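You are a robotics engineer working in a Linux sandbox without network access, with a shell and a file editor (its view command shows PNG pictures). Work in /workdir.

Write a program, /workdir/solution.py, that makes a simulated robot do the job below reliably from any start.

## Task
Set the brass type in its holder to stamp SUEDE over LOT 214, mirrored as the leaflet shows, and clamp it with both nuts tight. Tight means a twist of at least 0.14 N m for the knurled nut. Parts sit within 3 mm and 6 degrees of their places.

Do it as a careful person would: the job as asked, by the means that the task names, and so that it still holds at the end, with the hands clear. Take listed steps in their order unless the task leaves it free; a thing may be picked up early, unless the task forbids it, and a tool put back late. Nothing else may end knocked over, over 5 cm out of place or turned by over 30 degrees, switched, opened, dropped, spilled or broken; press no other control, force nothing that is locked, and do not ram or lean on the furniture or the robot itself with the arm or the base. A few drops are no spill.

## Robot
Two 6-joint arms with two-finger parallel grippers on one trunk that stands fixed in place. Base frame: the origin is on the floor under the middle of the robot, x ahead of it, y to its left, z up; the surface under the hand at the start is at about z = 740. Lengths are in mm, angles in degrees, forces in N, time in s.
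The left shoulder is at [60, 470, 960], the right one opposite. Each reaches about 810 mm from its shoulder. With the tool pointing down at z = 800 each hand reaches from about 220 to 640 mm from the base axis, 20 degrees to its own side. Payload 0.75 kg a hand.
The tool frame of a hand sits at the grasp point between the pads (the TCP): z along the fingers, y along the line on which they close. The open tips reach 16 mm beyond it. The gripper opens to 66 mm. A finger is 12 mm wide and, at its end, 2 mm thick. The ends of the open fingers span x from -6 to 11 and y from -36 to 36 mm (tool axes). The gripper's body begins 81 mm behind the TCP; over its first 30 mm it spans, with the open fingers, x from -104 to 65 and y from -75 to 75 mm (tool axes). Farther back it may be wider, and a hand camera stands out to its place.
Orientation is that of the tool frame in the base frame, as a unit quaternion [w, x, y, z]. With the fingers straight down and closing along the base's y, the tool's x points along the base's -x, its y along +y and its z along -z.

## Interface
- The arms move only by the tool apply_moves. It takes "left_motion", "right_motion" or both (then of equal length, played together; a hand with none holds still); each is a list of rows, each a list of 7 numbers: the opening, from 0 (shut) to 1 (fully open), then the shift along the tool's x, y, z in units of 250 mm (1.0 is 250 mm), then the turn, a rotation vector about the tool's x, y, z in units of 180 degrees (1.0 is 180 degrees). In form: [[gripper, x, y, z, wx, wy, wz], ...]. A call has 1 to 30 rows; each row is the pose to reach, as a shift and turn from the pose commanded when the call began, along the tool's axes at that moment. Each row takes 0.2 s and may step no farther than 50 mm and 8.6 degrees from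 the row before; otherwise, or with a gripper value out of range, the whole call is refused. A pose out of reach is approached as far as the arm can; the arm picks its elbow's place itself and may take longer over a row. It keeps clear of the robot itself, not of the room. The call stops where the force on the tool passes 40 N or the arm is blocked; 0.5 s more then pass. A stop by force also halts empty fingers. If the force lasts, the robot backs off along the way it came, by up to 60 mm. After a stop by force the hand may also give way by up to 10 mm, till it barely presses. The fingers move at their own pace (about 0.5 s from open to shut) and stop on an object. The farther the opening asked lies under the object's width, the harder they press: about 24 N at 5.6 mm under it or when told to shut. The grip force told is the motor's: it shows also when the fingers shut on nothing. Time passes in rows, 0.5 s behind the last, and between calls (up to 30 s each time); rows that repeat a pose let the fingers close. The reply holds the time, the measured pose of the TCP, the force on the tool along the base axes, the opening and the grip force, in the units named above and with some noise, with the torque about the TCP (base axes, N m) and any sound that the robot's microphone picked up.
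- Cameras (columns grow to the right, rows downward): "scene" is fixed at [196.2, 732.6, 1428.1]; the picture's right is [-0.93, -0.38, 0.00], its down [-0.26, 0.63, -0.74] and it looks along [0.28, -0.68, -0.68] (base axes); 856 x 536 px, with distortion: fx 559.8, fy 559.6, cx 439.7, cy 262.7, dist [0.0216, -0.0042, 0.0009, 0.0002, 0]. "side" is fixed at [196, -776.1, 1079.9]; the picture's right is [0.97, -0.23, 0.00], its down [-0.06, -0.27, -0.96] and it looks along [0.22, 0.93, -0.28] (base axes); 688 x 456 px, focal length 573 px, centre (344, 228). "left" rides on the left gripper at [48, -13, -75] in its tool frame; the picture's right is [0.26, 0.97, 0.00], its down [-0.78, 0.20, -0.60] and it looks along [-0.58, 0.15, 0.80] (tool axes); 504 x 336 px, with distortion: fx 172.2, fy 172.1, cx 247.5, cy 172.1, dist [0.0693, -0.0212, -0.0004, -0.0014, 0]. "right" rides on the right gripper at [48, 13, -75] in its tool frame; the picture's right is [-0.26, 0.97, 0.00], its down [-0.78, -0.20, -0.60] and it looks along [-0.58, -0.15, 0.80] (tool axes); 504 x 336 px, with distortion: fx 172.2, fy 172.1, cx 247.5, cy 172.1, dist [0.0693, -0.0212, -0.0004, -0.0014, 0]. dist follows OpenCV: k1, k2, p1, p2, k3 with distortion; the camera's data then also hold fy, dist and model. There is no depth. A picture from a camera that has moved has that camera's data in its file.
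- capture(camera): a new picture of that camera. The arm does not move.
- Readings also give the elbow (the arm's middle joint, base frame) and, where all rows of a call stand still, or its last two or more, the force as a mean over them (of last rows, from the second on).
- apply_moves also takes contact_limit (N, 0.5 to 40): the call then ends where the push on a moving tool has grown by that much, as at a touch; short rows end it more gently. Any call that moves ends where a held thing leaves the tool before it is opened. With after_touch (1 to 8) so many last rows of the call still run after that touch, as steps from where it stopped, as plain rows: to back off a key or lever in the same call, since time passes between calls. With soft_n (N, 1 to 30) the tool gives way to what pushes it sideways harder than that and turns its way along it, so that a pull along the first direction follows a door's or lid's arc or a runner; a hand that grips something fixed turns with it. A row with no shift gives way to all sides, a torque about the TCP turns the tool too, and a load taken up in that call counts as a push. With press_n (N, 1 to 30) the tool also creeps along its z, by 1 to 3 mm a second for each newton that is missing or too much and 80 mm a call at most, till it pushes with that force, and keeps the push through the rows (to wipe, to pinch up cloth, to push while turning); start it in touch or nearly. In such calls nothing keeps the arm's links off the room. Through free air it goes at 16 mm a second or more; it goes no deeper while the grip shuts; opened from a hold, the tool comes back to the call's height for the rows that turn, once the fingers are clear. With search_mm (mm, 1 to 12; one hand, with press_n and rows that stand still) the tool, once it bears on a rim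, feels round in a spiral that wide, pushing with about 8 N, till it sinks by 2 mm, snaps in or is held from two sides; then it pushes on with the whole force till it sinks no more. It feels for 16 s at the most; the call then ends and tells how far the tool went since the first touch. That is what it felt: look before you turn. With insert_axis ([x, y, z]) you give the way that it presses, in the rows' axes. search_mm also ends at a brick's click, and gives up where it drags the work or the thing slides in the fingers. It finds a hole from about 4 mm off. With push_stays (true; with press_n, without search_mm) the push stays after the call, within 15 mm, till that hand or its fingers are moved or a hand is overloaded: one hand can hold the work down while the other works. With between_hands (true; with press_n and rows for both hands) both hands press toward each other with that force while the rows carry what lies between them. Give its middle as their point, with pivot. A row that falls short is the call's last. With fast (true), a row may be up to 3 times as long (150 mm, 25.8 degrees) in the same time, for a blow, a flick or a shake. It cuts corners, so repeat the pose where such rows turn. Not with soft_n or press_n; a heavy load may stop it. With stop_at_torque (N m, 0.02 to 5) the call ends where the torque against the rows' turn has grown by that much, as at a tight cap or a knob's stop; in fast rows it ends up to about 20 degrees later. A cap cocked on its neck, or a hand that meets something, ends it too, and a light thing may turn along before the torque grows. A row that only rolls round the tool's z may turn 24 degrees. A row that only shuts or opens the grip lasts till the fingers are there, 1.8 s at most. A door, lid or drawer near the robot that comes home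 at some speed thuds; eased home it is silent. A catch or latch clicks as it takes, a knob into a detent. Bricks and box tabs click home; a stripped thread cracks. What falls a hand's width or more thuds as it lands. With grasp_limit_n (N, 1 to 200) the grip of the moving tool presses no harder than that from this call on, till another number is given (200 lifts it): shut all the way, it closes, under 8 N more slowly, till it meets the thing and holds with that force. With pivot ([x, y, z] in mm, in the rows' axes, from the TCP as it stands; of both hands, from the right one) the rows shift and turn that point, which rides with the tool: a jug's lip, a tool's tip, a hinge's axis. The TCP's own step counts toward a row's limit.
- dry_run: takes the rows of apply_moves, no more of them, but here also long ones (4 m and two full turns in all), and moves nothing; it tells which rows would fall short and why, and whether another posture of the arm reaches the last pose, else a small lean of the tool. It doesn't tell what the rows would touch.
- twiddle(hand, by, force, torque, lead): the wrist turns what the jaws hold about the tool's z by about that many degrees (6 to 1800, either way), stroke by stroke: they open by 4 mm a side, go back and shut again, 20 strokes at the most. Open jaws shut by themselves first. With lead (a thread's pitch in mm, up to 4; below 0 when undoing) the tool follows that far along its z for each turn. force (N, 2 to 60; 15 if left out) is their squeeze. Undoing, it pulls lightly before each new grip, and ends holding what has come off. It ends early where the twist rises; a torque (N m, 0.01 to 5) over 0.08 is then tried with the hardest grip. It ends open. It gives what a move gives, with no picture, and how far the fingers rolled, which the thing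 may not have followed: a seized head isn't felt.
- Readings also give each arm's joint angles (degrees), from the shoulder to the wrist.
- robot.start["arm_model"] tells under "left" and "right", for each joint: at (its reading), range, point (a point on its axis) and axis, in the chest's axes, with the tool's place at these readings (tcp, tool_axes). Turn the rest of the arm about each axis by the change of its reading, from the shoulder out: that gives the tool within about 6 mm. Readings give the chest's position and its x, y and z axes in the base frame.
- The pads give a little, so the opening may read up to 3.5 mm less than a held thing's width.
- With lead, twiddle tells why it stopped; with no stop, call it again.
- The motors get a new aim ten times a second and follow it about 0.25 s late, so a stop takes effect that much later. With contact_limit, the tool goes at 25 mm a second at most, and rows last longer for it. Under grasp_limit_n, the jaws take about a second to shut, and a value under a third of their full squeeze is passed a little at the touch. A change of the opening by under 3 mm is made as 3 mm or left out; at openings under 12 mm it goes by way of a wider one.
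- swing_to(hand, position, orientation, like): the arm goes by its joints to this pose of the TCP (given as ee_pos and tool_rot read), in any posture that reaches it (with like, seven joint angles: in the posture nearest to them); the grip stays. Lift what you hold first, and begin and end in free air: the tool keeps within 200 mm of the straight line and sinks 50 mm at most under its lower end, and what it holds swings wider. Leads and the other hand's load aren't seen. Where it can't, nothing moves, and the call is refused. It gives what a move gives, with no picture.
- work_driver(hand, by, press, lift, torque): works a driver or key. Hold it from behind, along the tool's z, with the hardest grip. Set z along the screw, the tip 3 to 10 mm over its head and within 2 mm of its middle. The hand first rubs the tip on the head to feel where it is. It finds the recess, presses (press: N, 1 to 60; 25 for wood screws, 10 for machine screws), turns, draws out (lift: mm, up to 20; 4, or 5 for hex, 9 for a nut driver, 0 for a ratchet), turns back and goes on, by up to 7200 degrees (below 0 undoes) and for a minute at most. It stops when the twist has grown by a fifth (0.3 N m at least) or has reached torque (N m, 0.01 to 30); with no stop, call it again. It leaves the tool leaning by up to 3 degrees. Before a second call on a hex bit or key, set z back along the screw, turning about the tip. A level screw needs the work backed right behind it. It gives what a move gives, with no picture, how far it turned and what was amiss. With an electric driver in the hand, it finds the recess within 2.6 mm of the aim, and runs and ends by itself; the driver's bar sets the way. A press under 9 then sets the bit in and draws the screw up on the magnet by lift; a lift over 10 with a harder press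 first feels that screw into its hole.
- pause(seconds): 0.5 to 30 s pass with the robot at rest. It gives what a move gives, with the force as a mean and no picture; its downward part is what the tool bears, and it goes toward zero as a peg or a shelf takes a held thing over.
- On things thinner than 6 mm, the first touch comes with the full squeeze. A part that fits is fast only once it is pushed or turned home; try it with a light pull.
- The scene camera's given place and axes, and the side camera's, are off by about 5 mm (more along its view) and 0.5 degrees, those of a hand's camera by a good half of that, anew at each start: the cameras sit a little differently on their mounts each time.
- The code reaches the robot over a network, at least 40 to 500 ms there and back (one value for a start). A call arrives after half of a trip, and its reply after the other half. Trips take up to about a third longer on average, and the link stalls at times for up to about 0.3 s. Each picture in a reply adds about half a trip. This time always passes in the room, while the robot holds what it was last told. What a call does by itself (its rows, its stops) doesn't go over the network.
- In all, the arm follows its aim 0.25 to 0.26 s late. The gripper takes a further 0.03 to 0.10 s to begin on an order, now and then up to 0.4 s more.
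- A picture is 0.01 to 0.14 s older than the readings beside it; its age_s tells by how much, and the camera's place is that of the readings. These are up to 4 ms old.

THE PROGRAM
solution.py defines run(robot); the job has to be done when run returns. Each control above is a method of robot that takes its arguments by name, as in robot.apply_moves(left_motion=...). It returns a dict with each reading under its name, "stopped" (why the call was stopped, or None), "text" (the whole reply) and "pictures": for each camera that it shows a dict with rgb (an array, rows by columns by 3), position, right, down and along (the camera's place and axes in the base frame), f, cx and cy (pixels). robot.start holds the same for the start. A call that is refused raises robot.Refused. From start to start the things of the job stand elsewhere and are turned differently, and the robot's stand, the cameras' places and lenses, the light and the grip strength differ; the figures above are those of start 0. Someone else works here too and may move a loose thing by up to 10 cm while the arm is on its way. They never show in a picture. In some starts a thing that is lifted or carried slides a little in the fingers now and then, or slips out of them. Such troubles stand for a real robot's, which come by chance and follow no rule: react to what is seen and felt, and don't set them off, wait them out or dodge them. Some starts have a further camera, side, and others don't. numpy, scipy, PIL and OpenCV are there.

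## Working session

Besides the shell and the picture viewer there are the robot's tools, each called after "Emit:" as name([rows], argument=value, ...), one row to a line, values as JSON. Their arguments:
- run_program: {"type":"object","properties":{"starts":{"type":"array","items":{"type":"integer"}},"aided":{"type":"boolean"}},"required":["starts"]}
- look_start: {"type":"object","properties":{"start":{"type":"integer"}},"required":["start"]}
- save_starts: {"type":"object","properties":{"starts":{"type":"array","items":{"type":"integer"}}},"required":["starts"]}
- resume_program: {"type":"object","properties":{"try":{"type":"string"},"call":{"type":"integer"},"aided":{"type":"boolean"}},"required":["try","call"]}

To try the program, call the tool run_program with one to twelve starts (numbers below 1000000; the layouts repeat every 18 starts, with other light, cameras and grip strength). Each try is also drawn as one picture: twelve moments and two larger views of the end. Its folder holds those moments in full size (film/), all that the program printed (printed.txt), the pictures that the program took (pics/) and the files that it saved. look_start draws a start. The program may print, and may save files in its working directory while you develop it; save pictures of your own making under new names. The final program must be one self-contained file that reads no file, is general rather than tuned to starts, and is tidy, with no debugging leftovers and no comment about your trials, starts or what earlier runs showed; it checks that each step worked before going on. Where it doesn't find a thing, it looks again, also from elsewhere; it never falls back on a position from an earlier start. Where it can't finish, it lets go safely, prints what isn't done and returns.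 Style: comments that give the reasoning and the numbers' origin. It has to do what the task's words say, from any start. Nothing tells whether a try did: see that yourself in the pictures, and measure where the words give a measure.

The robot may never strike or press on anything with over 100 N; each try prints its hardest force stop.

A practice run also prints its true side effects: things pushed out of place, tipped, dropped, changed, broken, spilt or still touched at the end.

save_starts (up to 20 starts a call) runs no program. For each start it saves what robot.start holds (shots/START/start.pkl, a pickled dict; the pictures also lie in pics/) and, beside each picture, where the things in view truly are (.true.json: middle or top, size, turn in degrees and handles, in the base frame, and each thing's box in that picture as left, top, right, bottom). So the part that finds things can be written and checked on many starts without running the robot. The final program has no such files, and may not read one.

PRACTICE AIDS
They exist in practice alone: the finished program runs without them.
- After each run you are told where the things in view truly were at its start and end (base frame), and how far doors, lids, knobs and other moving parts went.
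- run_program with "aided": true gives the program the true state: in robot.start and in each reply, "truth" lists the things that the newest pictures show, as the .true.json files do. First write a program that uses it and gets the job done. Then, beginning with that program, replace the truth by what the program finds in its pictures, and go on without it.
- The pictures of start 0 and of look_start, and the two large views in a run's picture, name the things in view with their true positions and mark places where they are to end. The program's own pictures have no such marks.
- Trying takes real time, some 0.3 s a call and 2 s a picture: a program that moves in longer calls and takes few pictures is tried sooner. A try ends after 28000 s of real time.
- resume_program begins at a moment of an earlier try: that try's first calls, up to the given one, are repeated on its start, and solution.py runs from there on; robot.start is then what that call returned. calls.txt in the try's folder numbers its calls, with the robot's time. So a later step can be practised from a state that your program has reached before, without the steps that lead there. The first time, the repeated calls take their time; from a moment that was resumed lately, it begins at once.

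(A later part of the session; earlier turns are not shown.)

```bash
cd /workdir && cat src/60_bench.py
```

```text
# ---------------------------------------------------------------- moving about and looking

TRAVEL_Z = MAT_Z + 50       # 8 mm over the tallest thing: type set in the holder
STOCK = {"bar": 1, "nut": 2, "type": 13, "spacer": 1}       # 11 sorts for the job and 2 spares


class Bench:
    """Both arms and what is known of the things on the table."""

    def __init__(self, robot):
        self.robot = robot
        self.arms = [Arm(robot, "left"), Arm(robot, "right")]
        self.layout = self.holder = self.rest = None
        self.loose = []         # types, spacer, bar and nuts that lie about
        self.fitted = []        # what is in or on the holder
        self.active = None      # the one arm that is not parked
        self.held = None        # what it holds, posed in its tool frame
        self.origin = None      # the tool's pose when it took that
        self.astray = []        # things that have to be looked for
        self.random = np.random.default_rng(0)

    # ---- keeping clear

    def obstacles(self, skip=()):
        things = [*self.layout.fixtures, self.holder, self.rest, *self.loose, *self.fitted]
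        return [thing for thing in things if thing and thing not in skip]

    def room(self, poses, gap, skip=(), load=None):
        """The least clearance (mm, up to 20) of the hand and its load at each of the tool poses."""
        local, extra = hand_points(gap)
        if load is not None:
            local, extra = np.vstack([local, load]), np.r_[extra, np.zeros(len(load))]
        poses = np.reshape(poses, (-1, 4, 4))
        points = local @ poses[:, :3, :3].transpose(0, 2, 1) + poses[:, None, :3, 3]
        least = (points[..., 2] - extra).min(1) - MAT_Z
        low, high = points.min((0, 1)), points.max((0, 1))
        for thing in self.obstacles(skip):
            a, b = thing.corners.min(0) - 26, thing.corners.max(0) + 26
            if (a < high).all() and (b > low).all():
                rows, columns = np.nonzero(((points > a) & (points < b)).all(-1))
                np.minimum.at(least, rows, thing.distance(points[rows, columns]) - extra[columns])
        return np.minimum(least, 20)

    def grounds(self, xy):
        """The heights on which something at about xy may rest."""
        board, holder = self.layout.inside_board(xy), -self.holder.beside(xy)
        return ([MAT_Z] * int(max(board, holder) < 12) + [BOARD_TOP] * int(board > -12)
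                + [HOLDER_TOP] * int(holder > -8) + [HOLDER_TOP - POCKET_DEPTH] * int(holder > 8))

    def free_spots(self, moving):
        """Places with room for a piece and the fingers, closest together where both arms reach."""
        layout = self.layout
        xy = Plan(layout.low + 35, layout.high - 35, 8.0).xy.reshape(-1, 2)
        others = [thing for thing in self.obstacles([moving]) if thing.name != "board"]
        depth = layout.inside_board(xy)
        xy = xy[(np.min([thing.beside(xy) for thing in others], 0) > 32) & ((depth > 22) | (depth < -30))]
        reach = np.max([norm(xy - arm.shoulder[:2], axis=1) for arm in self.arms], 0)
        spots = []
        for point in xy[np.argsort(reach)]:
            if len(spots) < 12 and all(norm(point - spot[:2]) > 36 + 6 * len(spots) for spot in spots):
                spots.append(np.array([*point, self.grounds(point)[0]]))
        return spots

    def load_points(self):
        return self.held and apply(self.held.T, self.held.shape.marks[::3, :3])

    def lowest(self, poses, gap):
        """The height of the lowest point of the hand and its load."""
        points = np.vstack([hand_points(gap)[0]] + ([self.load_points()] if self.held else []))
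        return (poses[..., 2, :3] @ points.T).min(-1) + poses[..., 2, 3]

    def hover(self, T, gap=OPEN):
        """The pose straight over T from which the hand may travel."""
        return shifted(T, Z * max(TRAVEL_Z + 5 - self.lowest(T, gap), 0))

    def rise(self, **options):
        """Up to where the hand may travel; at the end of the arm's reach, also inward."""
        arm = self.active
        inward = unit((arm.shoulder - arm.tool[:3, 3]) * [1, 1, 0])
        for _ in range(3):
            height = TRAVEL_Z + 5 - self.lowest(arm.tool, arm.gap)
            if height < 5:
                return
            tops = [shifted(arm.tool, height * (Z + slope * inward)) for slope in (0, 0.15, 0.5, 1)]
            arm.line(max(tops, key=lambda top: min(arm.slack(top) - min(arm.slack(arm.tool), 0), -4)), **options)
        raise Trouble(f"the {arm.name} hand does not come clear")

    def use(self, arm):
        if self.active not in (None, arm):
            self.park(self.active)
        self.active = arm

    def park(self, arm):
        """Out to its own side, clear of the other arm and of the job."""
        goal = pose([270, arm.side * 410, 930], DOWN)
        if self.layout:
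            self.travel(arm, goal, OPEN, ease=False)
        else:
            arm.swing(arm.joints_for(goal), OPEN, ease=False)
        self.active = None

    def travel(self, arm, goal, opening=None, ease=True):
        """Goes to a pose in free air by the lowest clear way, so that a slipping load falls little."""
        self.use(arm)
        self.rise()
        load, gap, start = self.load_points(), max(arm.gap, opening or 0), arm.tool
        ends = np.array([start, goal])
        margin = min(self.room(ends, gap, load=load).min() - 1, 8)
        floor = min(self.lowest(ends, gap).min() - 0.5, TRAVEL_Z)
        # Beside the leaflet the way in and out is along x, and the wrist has room to turn only
        # in front of the shoulder.
        home = arm.joints_for(pose([340, arm.side * 330, 930], DOWN))
        for by_home, back_a, back_b, lift in sorted(
                itertools.product((0, 1), (0, 70, 160), (0, 70, 160), (0, 15, 35, 70, 120)),
                key=lambda way: np.dot(way, [400, 1, 1, 2])):
            A, B = shifted(start, [-back_a, 0, lift]), shifted(goal, [-back_b, 0, lift])
            if min(arm.slack(A) - min(arm.slack(start), 0), arm.slack(B)) < -2:
                continue
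            stops = [arm.joints_for(A), arm.joints_for(B)]
            stops[1:1] = [np.r_[home[:5], q[5]] for q in stops] * by_home
            legs = [arm.swing_path(*pair) for pair in zip(stops, stops[1:])]
            path = np.vstack([arm.line_path(start, A, 30)] * bool(lift or back_a) + legs
                             + [arm.line_path(B, goal, 25)] * bool(lift or back_b))
            if np.isnan(path).any():
                continue
            poses = np.array([arm.tool_at(q) for q in path])
            if (arm.slack(poses).min() > min(arm.slack(start), 0) - 2 and self.lowest(poses, gap).min() > floor
                    and self.room(poses, gap, load=load).min() > margin):
                return arm.follow(path, opening, ease)
        raise Trouble("no clear way for the arm")

    # ---- pictures

    def look_at(self, target, distance=110, earlier=()):
        """A picture of a point from about that far, from another side than the earlier views."""
        count, options = 1500, []
        for arm in self.arms:
            uniform = self.random.uniform
            R = Rotation.from_euler("zyz", np.c_[uniform(-180, 180, count), uniform(0, 42, count),
                                                 uniform(-180, 180, count)], True).as_matrix() @ DOWN
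            # The fingers hide the picture's lower half.
            ray = np.c_[uniform(-0.5, 0.5, count), uniform(-0.62, -0.3, count), np.ones(count)]
            ray = np.einsum("nij,nj->ni", R @ arm.camera[:3, :3], unit(ray))
            far = distance * uniform(1, 2, count)
            poses = np.tile(np.eye(4), (count, 1, 1))
            poses[:, :3, :3], poses[:, :3, 3] = R, target - ray * far[:, None] - R @ arm.camera[:3, 3]
            cost = (1.5 * far / distance + 6 * (ray[:, 2] + 0.85) ** 2 + 0.5 * (arm is not self.active)
                    + 0.3 * abs(arm.joints_for(poses) - arm.q).max(1))
            for view in earlier:
                cost += 2 * np.exp(-np.sum((ray - unit(target - view.eye)) ** 2, 1) / 0.3)
            usable = (arm.slack(poses) > 3) & (poses[:, 2, 3] > TRAVEL_Z + 18) & (ray[:, 2] < -0.55)
            options += [(cost[k], arm, poses[k]) for k in np.flatnonzero(usable)]
        for _, arm, T in sorted(options, key=lambda option: option[0])[:300]:
            if self.lowest(T, OPEN) > TRAVEL_Z + 5 and self.room(T, OPEN) > 9:
                self.travel(arm, T, OPEN)
                return arm.look()
        if distance > 400:
            raise Trouble("no place to look from")
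        return self.look_at(target, 1.3 * distance, earlier)

    def look_round(self, target, distance, count, views=()):
        views = list(views)
        for _ in range(count):
            views.append(self.look_at(target, distance, views))
        return views

    def mat_middle(self):
        """Roughly where the mat lies sideways, from the first pictures."""
        ys = []
        for arm in self.arms:
            view = View(self.robot.start["pictures"][arm.name], arm.gains)
            pixels = np.argwhere(view.classes["mat"])[::20, ::-1]
            if len(pixels):
                rays = unit(view.rays(pixels)) @ view.T[:3, :3].T
                rays = rays[rays[:, 2] < -0.4]
                ys.extend(view.eye[1] + rays[:, 1] * (MAT_Z - view.eye[2]) / rays[:, 2])
        return np.percentile(ys, [1, 99]).mean() if ys else 0.0

    def sweep(self, arm, middle):
        """Pictures of an arm's half of the mat; the turns of the wrist also calibrate the arm."""
        self.use(arm)
        views = []
        for x, out, z, spin, lean in ((340, 330, 890, 0, 0), (390, 300, 880, 25, 25), (420, 250, 870, 100, 0),
                                      (350, 190, 880, -20, 0), (400, 150, 890, -35, 25), (330, 40, 880, 20, 0),
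                                      (400, 30, 900, 0, 25), (410, 140, 870, -90, 10), (420, 320, 870, -140, 0)):
            T = pose([x, middle + arm.side * out, z], about(Z, spin * arm.side) @ about(Y, -lean) @ DOWN)
            for _ in range(14):
                if arm.slack(T) > 1:
                    arm.swing(arm.joints_for(T), OPEN, ease=False)
                    views.append(arm.look())
                    break
                T = shifted(T, 15 * unit((arm.shoulder - T[:3, 3]) * [1, 1, 0]))
        if len(arm.sightings) < 4:
            raise Trouble(f"the {arm.name} camera cannot make out the mat's grid")
        for view in views:
            arm.place(view)
        return views

    def survey(self):
        """Calibrates the arms, maps the table and takes stock."""
        left, right = self.arms
        middle = self.mat_middle()
        for arm in self.arms:
            arm.resync()
        self.park(right)
        first = self.sweep(left, middle)
        right.fit[13:15] = left.fit[13:15]
        second = self.sweep(right, middle)
        self.agree(first, second)
        views = first + second
        self.layout = Layout(views)
        for y in (self.layout.low[1] + 90, self.layout.high[1] - 90):       # beside the leaflet
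            views.append(self.look_at(np.array([self.layout.high[0] - 130, y, MAT_Z]), 190))
        self.holder = self.layout.find_holder(views) or self.layout.find_holder(self.look_everywhere())
        if not self.holder:
            raise Trouble("the holder is not in view")
        self.loose = []
        for kind in STOCK:
            self.take_stock(views, kind)

    def look_everywhere(self):
        """Pictures of the whole mat, from other places each time."""
        (x0, y0), (x1, y1) = self.layout.low, self.layout.high
        targets = [(x, y) for y in np.linspace(y0 + 70, y1 - 70, 4) for x in (x0 + 80, self.layout.front[0, 3] - 70)]
        targets = [(x1 - 130, y0 + 90), *targets, (x1 - 130, y1 - 90)]
        return [self.look_at(np.array([*xy, MAT_Z]), 170) for xy in targets]

    def agree(self, first, second):
        """The grid repeats every 50 mm: shifts the right arm's frame to where both see the same."""
        eyes = np.array([view.eye[:2] for view in first + second]).mean(0)
        plan = Plan(eyes - [100, 250], eyes + [300, 250], 5.0)
        a, b = ([plan.painted(views, name, MAT_Z + 10) for name in ("wood", "red", "gold", "blue")]
                for views in (first, second))
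        steps = max(itertools.product((-1, 0, 1), repeat=2),
                    key=lambda s: np.sum(a * np.roll(b, (10 * s[1], 10 * s[0]), (1, 2))))
        self.arms[1].fit[13:15] += 50 * np.array(steps)
        for view in second:
            self.arms[1].place(view)

    # ---- taking stock

    def read_upright(self, views, xy):
        thing = max((read_face(views, pose([*xy, ground + 13]), range(0, 360, 10), FLAT)
                     for ground in self.grounds(xy)), key=lambda thing: thing.score)
        return thing if thing.score > 0.9 else None

    def recognise(self, views, kind, xy):
        """What the views show of that kind near xy, or None."""
        thing = kind == "type" and self.read_upright(views, xy)
        if thing:
            return thing
        thing = find_posture(views, kind, xy, self.grounds(xy))
        if kind == "type":
            read = read_face(views, thing.T, (0, 180), (2, 2, 2, 5, 5, 5))
            if read.score > 0.85:
                return read
        return thing if thing.score > 0.27 and looks_like(views, thing) else None

    def inspect(self, kind, xy):
        """Looks closely, from further sides as long as there is doubt."""
        views = []
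        for count in (2, 1, 1):
            views = self.look_round(np.array([*xy, MAT_Z + 14]), 110, count, views)
            thing = self.recognise(views, kind, xy)
            if thing and (thing.score > 0.9 or (len(views) > 2 and thing.score > 0.4)):
                break
        return thing

    def note(self, thing):
        """Adds a thing to the stock, in place of what was thought to be there and of its own old entry."""
        self.loose = [other for other in self.loose if norm(other.at - thing.at) > 11]
        alike = [other for other in self.loose if other.name == thing.name != "type"]
        if alike and len(alike) >= (2 if thing.name in ("E", "nut") else 1):
            self.loose.remove(min(alike, key=lambda other: norm(other.at - thing.at)))
        self.loose.append(thing)

    def take_stock(self, views, kind, near=None):
        """Adds what is lacking of a kind, from all over the table or from round a point."""
        if kind == "bar":
            bar = self.layout.find_bar(views)
            if bar:
                self.note(bar)
                if abs(bar.at[2] - BAR_ON_REST) < 3:
                    self.rest = Thing("rest", bar.T)
            return
        plan = Plan(self.layout.low - [30, 80], self.layout.high + [0, 80], 2.0)
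        free = self.layout.workspace(plan, 45)
        distance = np.full(free.shape, 99) if near is None else norm(plan.xy - near, axis=-1)
        for thing in filter(None, (self.holder, self.rest)):    # they mirror other things' colours
            free &= (thing.beside(plan.xy) > 5) | (distance < 45)
        free &= distance < 130

        def painted(material, z):
            return plan.painted(views, material, MAT_Z + z, self.layout.leaflet)

        if kind == "type":
            spots = plan.spots([(painted("gold", 12) + painted("brass", 12)) / 2], free, 0.1)
        elif kind == "nut":
            spots = plan.spots([painted("black", z) for z in (5, 15)], free, 0.15)
        else:
            spots = plan.spots([painted("grey", z) for z in (9, 20, 30)], free, 0.06)
        spots = [xy for xy in spots if self.unclaimed(xy)][:self.lacking(kind) + 5]
        if near is not None:
            spots = spots[:3] + [near]
        for xy in spots if kind == "type" else []:
            close = sorted(views, key=lambda view: norm(view.eye - [*xy, MAT_Z]))
            close = [view for view in close if view.sees(view.pixels([[*xy, MAT_Z + 20]]))[0]][:4]
            thing = close and self.unclaimed(xy) and self.read_upright(close, xy)
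            if thing:
                self.note(thing)
        for xy in spots:
            thing = self.lacking(kind) > 0 and self.unclaimed(xy) and self.inspect(kind, xy)
            if thing:
                self.note(thing)

    def search(self, thing):
        """Looks for a thing within the 10 cm by which it may have been moved or have fallen."""
        self.loose, self.fitted = ([other for other in things if other is not thing]
                                   for things in (self.loose, self.fitted))
        views = self.look_round(np.array([*thing.at[:2], MAT_Z]), 160, 3)
        if thing is not self.holder:
            return self.take_stock(views, thing.kind, thing.at[:2])
        found = self.layout.find_holder(views) or self.layout.find_holder(self.look_everywhere())
        if not found:
            raise Lost(thing)
        self.move_holder(found.T)

    def search_everywhere(self, kind):
        self.loose = [thing for thing in self.loose if thing.kind != kind]
        self.take_stock(self.look_everywhere(), kind)

    def move_holder(self, T):
        for thing in self.fitted:
            thing.T = T @ inv(self.holder.T) @ thing.T
        self.holder.T = T

    def unclaimed(self, xy):
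        return all(thing.beside(xy) > 5 for thing in self.loose) and all(
            thing.beside(xy) > 0 for thing in self.fitted)

    def lacking(self, kind):
        return STOCK[kind] - sum(thing.kind == kind for thing in self.loose + self.fitted)
```

```bash
cd /workdir && cat src/65_plan.py src/70_handle.py
```

```text
# ---------------------------------------------------------------- planning how to move a thing

LEANS = np.arange(0, 360, 7.5)      # the directions of approach about a line of closing
APPROACH, RELEASE = 12.0, 7.0       # how much wider than a thing the fingers come and go
EXTRA_MOVE = 3.0                    # the cost of a move; a lean of 30 degrees costs 1
# Places of the fingertips against the middle of a pinch: to the side of it, and past it.
FINGERTIPS = np.array(list(itertools.product(PAD_X / 2 * np.arange(-3, 4), (0,), (4.5, 3.2, 2, 0.5, -1))))
LOOSE_HOLD = (FINGERTIPS[:, 0] / 8) ** 2 + ((4.5 - FINGERTIPS[:, 2]) / 6) ** 2


def pinches(thing, along=0.0):
    """Where the pads may take a thing: line of closing, middle and width, in its own axes."""
    if thing.name == "nut":
        return [(about(Z, a) @ Y, 0 * Z, NUT) for a in range(0, 360, 20)]
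    if thing.name == "bar":         # so flat that it stays as the pads meet it, also askew
        lines = [about(X, roll) @ Y * s for roll in range(-25, 26, 5) for s in (1, -1)]
        return [(line, along * X, abs(line) @ [0, BAR_WIDTH, BAR_HEIGHT]) for line in lines]
    (foot, body), top = thing.shape.parts, 10 if thing.name == "spacer" else FACE
    middle, width = Z * (body.z0 + body.z1) / 2, 2 * body.outline[1, 0] + 0.4
    holds = [(Y, middle, BODY), (X, middle, width)]
    if tilt(thing.T) > 60:
        holds.append((Z, Z * (foot.z0 + top) / 2, top - foot.z0))
    return [(s * axis, middle, size) for axis, middle, size in holds for s in (1, -1)]


def from_above(line):
    """The tool's axes for closing along a line, with the fingers as steep as they can be."""
    side = X if abs(line[2]) == 1 else unit(np.cross(Z, line))
    return np.array([side, line, np.cross(side, line)]).T


class Move(NamedTuple):
    """An arm takes a thing at the tool pose `grasp` and brings it to `target`."""

    arm: Arm
    grasp: np.ndarray       # in the thing's axes, like the pinch's line and middle
    line: np.ndarray
    middle: np.ndarray
    width: float
    target: np.ndarray
    rest: np.ndarray        # where the thing comes to rest from there
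    final: bool


class Planner:
    """The cheapest chain of moves that takes a thing to one of its goals.

    Far places can be reached only with a leaning hand, and a piece that lies on its side must
    be stood up, so a thing may have to be put down on a free spot and taken anew. The states
    are its present pose, the goals and a set of such resting poses; a grip joins two states if
    it is within reach at both. Clearances are checked only along the best chain.
    """

    def __init__(self, bench, thing, goals, lean_cost=1.0, holds=None):
        self.bench, self.thing = bench, thing
        self.states = np.array([thing.T, *goals, *self.resting_poses()])
        self.final = np.isin(np.arange(len(self.states)), 1 + np.arange(len(goals)))
        self.grips = [(arm, pose(middle, from_above(line) @ about(Y, lean)), width)
                      for arm in bench.arms for line, middle, width in holds or pinches(thing) for lean in LEANS]
        self.frames = np.array([frame for _, frame, _ in self.grips])
        self.checked = {}

        level = self.costs(self.states, np.eye(3))
        self.take, self.put = level.copy(), level.copy()
        self.roll, self.tip = np.zeros(len(self.grips)), np.zeros(level.shape)
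        # Taken a little askew, a piece turns flat to the pads.
        for degrees in () if thing.name == "bar" else (-12, 12):
            cost = self.costs(self.states[:1], about(X, degrees))[0] + 1
            self.roll[cost < self.take[0]], self.take[0] = degrees, np.minimum(cost, self.take[0])
        # Put down tipped about the line of closing, it falls onto its base, if that leaves
        # 8 degrees to toppling. The tool then stands as for a neighbouring lean.
        size = np.ptp(thing.shape.corners, axis=0)
        limit = deg(np.arctan2(np.where(abs(self.frames[:, 1, 1]) > 0.5, size[0], size[1]), size[2])) - 8
        for steps in range(-6, 7):
            cost = np.roll(level.reshape(-1, len(LEANS)), -steps, 1).reshape(level.shape) + abs(steps) / 2
            better = (cost < self.put) & (abs(steps) * LEANS[1] <= limit) & ~self.final[:, None]
            self.tip[better], self.put[better] = steps * LEANS[1], cost[better]
        self.put[0] = np.inf
        self.put[self.final] *= lean_cost
        if not goals:                   # it is only to be stood up, anywhere
            self.final[1:] = self.states[1:, 2, 2] > 0.99
        # Pads that are askew on the bar, or on a piece's face, are a last resort.
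        self.take += np.minimum(20 * abs(self.frames[:, 2, 1]), 9)
        self.take[0] += [0.2 * (arm is not bench.active) for arm, _, _ in self.grips]

    def resting_poses(self):
        if self.thing.name == "bar":
            return []
        shape = self.thing.shape
        if self.thing.name == "nut":
            ups, yaws = [Z, -Z], range(0, 360, 20)
        else:
            _, end, side, _ = resting_ups(shape)
            ups = [Z, end, -end, side, side * [1, -1, 1]] if tilt(self.thing.T) > 20 else [Z]
            yaws = range(0, 360, 30)
        return [resting(shape, up, spot[:2], spot[2], degrees)
                for spot in self.bench.free_spots(self.thing) for up in ups for degrees in yaws]

    def costs(self, states, twist):
        """For each state and grip, with the tool turned by `twist`: lean and nearness of limits."""
        T = states[:, None] @ (self.frames @ pose(R=twist) @ pose([-PAD_X, 0, 3 - TIP]))
        cost = np.full(T.shape[:2], np.inf)
        for arm in self.bench.arms:
            steep = (T[..., 2, 2] < -np.cos(rad(53))) & [grip[0] is arm for grip in self.grips]
            low = T[steep]
            slack = arm.slack(np.array([low, pose(45 * Z) @ low, low @ pose(-45 * Z)])).min(0)
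            palm = (low[:, 2, :3] @ PALM_CORNERS.T).min(1) + low[:, 2, 3] - MAT_Z
            lean = deg(np.arccos(-low[:, 2, 2].clip(-1, 1)))
            cost[steep] = np.where((slack > 0) & (palm > 7),
                                   (lean / 30) ** 2 + ramp(slack, 10, 0) + 2 * ramp(palm, 25, 7), np.inf)
        return cost

    def best_chain(self):
        """(from, grip, to) for each move, by value iteration; empty if there is none."""
        to_go = np.where(self.final, 0, np.inf)
        for _ in range(5):
            holding = (self.put + to_go[:, None]).min(0)
            to_go = np.where(self.final, 0, (self.take + holding).min(1) + EXTRA_MOVE)
        chain, state = [], 0
        while np.isfinite(to_go[0]) and not self.final[state]:
            grip = np.argmin(self.take[state] + holding)
            chain.append((state, grip, np.argmin(self.put[:, grip] + to_go)))
            state = chain[-1][2]
        return chain

    def target(self, state, grip):
        T, corners = self.states[state], self.thing.shape.corners
        R = about((T @ self.frames[grip])[:3, 1], self.tip[state, grip]) @ T[:3, :3]
        return pose(T[:3, 3] + Z * ((corners @ T[2, :3]).min() - (corners @ R[2]).min()), R)

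    def grasps(self, grip, askew):
        """The tool's poses in the thing's axes for each of the fingertips' places."""
        frame = self.frames[grip] @ pose(R=about(X, self.roll[grip] * askew))
        grasps = frame @ [pose(place - [PAD_X, 0, TIP]) for place in FINGERTIPS]
        if self.thing.name == "bar":
            # No finger fits between bar and type, so the tips go no deeper than its underside.
            # Held off its middle it droops, so what touches it is centred.
            pads = apply(grasps[0], finger_points(self.grips[grip][2], range(12))[:, :, ::2].reshape(2, -1, 3))
            deeper = frame[:3, 2] * (pads[..., 2].min(1).max() + BAR_HEIGHT / 2 - 0.3) / -frame[2, 2]
            touching = (pads + deeper)[abs(pads[..., 2] + deeper[2]) < BAR_HEIGHT / 2]
            grasps = pose(deeper + X * (frame[0, 3] - touching[:, 0].mean())) @ grasps
        return grasps

    def crowding(self, taking, state, grip):
        """What each place of the fingertips costs at one end of a move; the best is charged once."""
        if (taking, state, grip) not in self.checked:
            width, grasps = self.grips[grip][2], self.grasps(grip, taking and state == 0)
            poses = (self.states[state] if taking else self.target(state, grip)) @ grasps
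            wide = width + (APPROACH if taking else RELEASE)
            if self.thing.name == "bar":
                usable = (FINGERTIPS[:, 0] == 0) & (FINGERTIPS[:, 2] > 3)
            elif self.thing.name == "nut":          # on the wrist's axis
                usable = (FINGERTIPS[:, 0] == PAD_X) & (FINGERTIPS[:, 2] > 0)
            else:                                   # off the piece's own foot
                fingers = finger_points(width + 3, range(0, 24, 2)).reshape(-1, 3)
                usable = np.array([self.thing.shape.distance(apply(T, fingers)).min() > 1.4
                                   for T in self.grasps(grip, False)])
            room = np.where(usable, 20.0, 0)
            # The open hand comes and goes along its fingers, the loaded one straight up and down.
            for height, (way, gap) in itertools.product((0, 7, 18, 35), ((-poses[0, :3, 2], wide), (Z, width - 1))):
                if (room > 0.6).any():
                    raised = pose(way * height) @ poses[room > 0.6]
                    room[room > 0.6] = np.minimum(room[room > 0.6], self.bench.room(raised, gap, [self.thing]))
            cost = np.where(room > 0.6, 2 * ramp(room, 3, 0) ** 2, np.inf) + LOOSE_HOLD
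            (self.take if taking else self.put)[state, grip] += max(cost.min() - 0.3, 0)
            self.checked[taking, state, grip] = cost
        return self.checked[taking, state, grip]

    def first_move(self):
        while len(self.checked) < 1500:
            chain, known = self.best_chain(), len(self.checked)
            if not chain:
                break
            costs = [self.crowding(True, start, grip) + self.crowding(False, end, grip)
                     for start, grip, end in chain]
            blocked = [link for link, cost in zip(chain, costs) if np.isinf(cost.min())]
            if len(self.checked) == known and blocked:      # each end is free, but not for one hold
                self.put[blocked[0][2], blocked[0][1]] = np.inf
            elif len(self.checked) == known:
                _, grip, end = chain[0]
                arm, frame, width = self.grips[grip]
                return Move(arm, self.grasps(grip, True)[costs[0].argmin()], frame[:3, 1], frame[:3, 3], width,
                            self.target(end, grip), self.states[end], self.final[end])
        raise Trouble(f"no way was found to move the {self.thing.name}")


# ---------------------------------------------------------------- taking and putting down

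class Handler(Bench):
    """Moves loose things, checking by picture and by the fingers' gap at each step."""

    def screened(self, view, subject):
        """The view without the load and the small things that may stand before the subject."""
        things = [thing for thing in self.loose + self.fitted if thing is not subject]
        if subject.name not in ("holder", "bar"):
            things = [thing for thing in things if thing.name != "bar"
                      and norm(thing.at - view.eye) < norm(subject.at - view.eye)]
        if self.held:
            things.append(self.held.moved(view.arm.tool))
        return view.without([solid for thing in things for solid in thing.solids])

    def confirm(self, view, thing):
        """Sharpens a thing's pose from a close picture, and reads a type that has been stood up."""
        views = [self.screened(view, thing)]
        level = tilt(thing.T) < 3
        if thing.kind == "type" and level:
            unread = thing.name == "type"
            seen = read_face(views, thing.T, (-10, 0, 10) + (170, 180, 190) * unread, FLAT)
            T, there = seen.T, seen.score > 0.85 if unread else seen.score > 0.8 and seen.name == thing.name
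            score = seen.score  # DEV
            if there:
                thing.name, thing.shape = seen.name, seen.shape
        else:
            # From one start alone, the outline may lock onto a neighbouring parallel edge.
            steps = (0,) if thing.name == "bar" else (0, -7, 7)
            fits = [refine(views, thing.shape, shifted(thing.T, [x, y, 0]),
                           FLAT if level else (3, 3, 0.3, 2, 2, 6), axes=np.eye(3))
                    for x, y in itertools.product(steps, repeat=2)]
            T, score = max(fits, key=lambda fit: fit[1] - 0.005 * norm((fit[0] - thing.T)[:3, 3]))
            there = score > 0.58 or (score > 0.25 and looks_like(views, Thing(thing.name, T, thing.shape)))
        say('  confirm', thing.name, (T - thing.T)[:3, 3], round(score, 2), there, truth_miss(self, thing.name, T))  # DEV
        if thing.name == "bar":         # this one view hardly shows where it lies lengthwise
            slid = (inv(thing.T) @ T)[0, 3]
            T, there = T @ pose(-slid * X), there and abs(slid) < 2.5
        if not there:
            raise Lost(thing)
        thing.T = T

    def grasp(self, thing, move):
        """Shuts the fingers on a thing and returns its pose in the tool frame; None, with the
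        hand still open, if it lies otherwise than planned."""
        arm, planned = move.arm, thing.T
        self.travel(arm, self.hover(thing.T @ move.grasp @ pose(-30 * Z)), move.width + APPROACH)
        self.confirm(arm.look(), thing)
        if norm((thing.T - planned)[:3, 3]) > 3 or angle(thing.T, planned) > 4 and thing.kind != "nut":
            return None
        if thing.kind == "nut":         # its turn about its own axis means nothing
            thing.T = pose(thing.at, planned[:3, :3])
        goal = thing.T @ move.grasp
        arm.approach(goal @ pose(-2 * Z), -30 * goal[:3, 2], learning=0.5)
        if norm((arm.tool - goal)[:3, 3]) > 8:
            raise Lost(thing)
        arm.settle(goal, -6 * goal[:3, 2], 1.2, 0.7 if thing.name == "bar" else 1.2)
        arm.grip(0)
        say('  grasp', thing.name, arm.name, 'lean', round(180 - tilt(arm.tool)), 'width', move.width, 'gap', arm.gap, 'final', move.final, (inv(goal) @ arm.tool)[:3, 3])  # DEV
        if not move.width - 4.5 < arm.gap < move.width + 1.5:
            raise Lost(thing)

        # The pads centre the thing and turn it flat to them.
        T = inv(arm.tool) @ thing.T
        R = turn(np.cross(T[:3, :3] @ move.line, Y))
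        T = pose(PAD_X * X + TIP * Z, R) @ pose(-PAD_X * X - TIP * Z) @ T
        return shifted(T, -apply(T, move.middle)[1] * Y)

    def fetch(self, thing, goals, lean_cost=1.0):
        """Brings a thing into the hand, in a grip that suits one of its goals; returns that move."""
        for _ in range(8):
            move = Planner(self, thing, goals, lean_cost).first_move()
            T = self.grasp(thing, move)
            if T is not None:
                self.loose.remove(thing)
                self.held, self.origin = Thing(thing.name, T, thing.shape), move.arm.tool
                self.rise()
                if move.final:
                    return move
                thing = self.put_down(move)
        raise Trouble(f"the {thing.name} does not come to lie well")

    def carry(self, goal):
        """Takes the load to above a tool pose, and looks at how it sits in the fingers now."""
        arm = self.active
        self.travel(arm, self.hover(goal, arm.gap))
        view = arm.look()
        self.check_load(view)
        return view

    def check_load(self, view):
        """Measures the load's place in the fingers. This view shows little of its depth or tilt,
        so a load that has clearly slid has to be put back and taken anew."""
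        tool, held = view.arm.tool, self.held
        if view.arm.gap < 4:
            raise Trouble(f"the {held.name} has slipped out of the fingers")
        bar = held.name == "bar"
        freedom = (0.02, 0.7, 0.5, 3, 8, 1) if bar else (1, 0.7, 0.3, 0.5, 0.3, 0.5)
        across = unit(np.cross(tool[:3, 1], view.eye - apply(tool, held.at)))
        fits = [refine([view], held.shape, shifted(tool @ held.T, shift * across), freedom,
                       (9, 6, 5, 4, 3, 2, 2) if bar else (6, 5, 4, 3, 2, 2), tool[:3, :3])
                for shift in ((0,) if bar else (0, -4, 4))]
        T, score = max(fits, key=lambda fit: fit[1] + 0.15 * (fit is fits[0]))
        say('  load', held.name, (inv(tool) @ T - held.T)[:3, 3], deg(turn_of((inv(tool) @ T)[:3, :3] @ held.T[:3, :3].T)), np.array([f[1] for f in fits]), 'gap', view.arm.gap, truth_miss(self, held.name, T))  # DEV
        view.meta['load'] = held.name, held.T  # DEV
        if score < 0.25 or norm((T - tool @ held.T)[:3, 3]) > 3:
            raise Trouble(f"the {held.name} has slid in the fingers")
        held.T = inv(tool) @ T

    def let_go(self):
        """Opens the hand and draws it back. Returns the load, if any, as it was let go."""
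        arm = self.active
        if not arm:
            return None
        if arm.opening == 0:
            arm.grip(arm.gap + RELEASE + 1)
        thing, self.held = self.held and self.held.moved(arm.tool), None
        back = arm.tool @ pose(-30 * Z)
        if arm.slack(back) > -4 and self.room(back, arm.gap) > min(self.room(arm.tool, arm.gap), 3):
            arm.nudge(back, 10)
        self.rise(learning=0)
        return thing

    def lower(self, goal):
        """Sets the load down, aiming a little too low so that it surely touches."""
        arm = self.active
        arm.approach(shifted(goal, -1.5 * Z), 12 * Z)
        if (arm.tool - goal)[2, 3] > 1.5:
            arm.nudge(shifted(arm.tool, -3 * Z))

    def put_down(self, move):
        self.carry(move.target @ inv(self.held.T))
        self.lower(move.target @ inv(self.held.T))
        thing = self.let_go()
        # If it was tipped, it has fallen over the edge on which it stood.
        heights = thing.corners[:, 2]
        edge = thing.shape.corners[heights < heights.min() + 3].mean(0)
        xy = (apply(thing.T, edge) - move.rest[:3, :3] @ edge)[:2]
        thing.T = pose([*xy, move.rest[2, 3]], move.rest[:3, :3])
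        self.loose.append(thing)
        self.confirm(move.arm.look(), thing)
        return thing

    def check_holder(self, views):
        """Follows the holder, which may have shifted, and all that is in it."""
        views = [self.screened(view, self.holder) for view in views]
        T, score = refine(views, self.holder.shape, self.holder.T, FLAT)
        say('  holder', (T - self.holder.T)[:2, 3], round(yaw(T @ inv(self.holder.T)), 2), round(score, 2), [view.located is not None for view in views])  # DEV
        if score < 0.25:
            raise Lost(self.holder)
        self.move_holder(T)

    def recover(self):
        """Brings the hand into free air, open and empty; a load goes back to where it was taken."""
        arm = self.active
        if not arm:
            return
        if self.held and arm.gap > 4 and arm.opening == 0:
            self.rise(learning=0)
            arm.resync()
            self.travel(arm, self.hover(self.origin, arm.gap))
            self.lower(shifted(self.origin, Z))
        if self.held:
            self.astray.append(self.held.moved(arm.tool))
        self.let_go()
        arm.resync()

    def stand_back(self):
        self.recover()
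        self.use(None)

    def insist(self, step, *details):
        """Runs a step again after each trouble, having looked anew for what went astray."""
        trouble = None
        for _ in range(8):
            try:
                if trouble:
                    self.recover()
                while self.astray:
                    self.search(self.astray.pop())
                return step(*details)
            except (Trouble, self.robot.Refused) as error:
                say('TROUBLE', error)  # DEV
                trouble = str(error)
                if isinstance(error, Lost):
                    self.astray.append(error.thing)
        raise Trouble(trouble)
```

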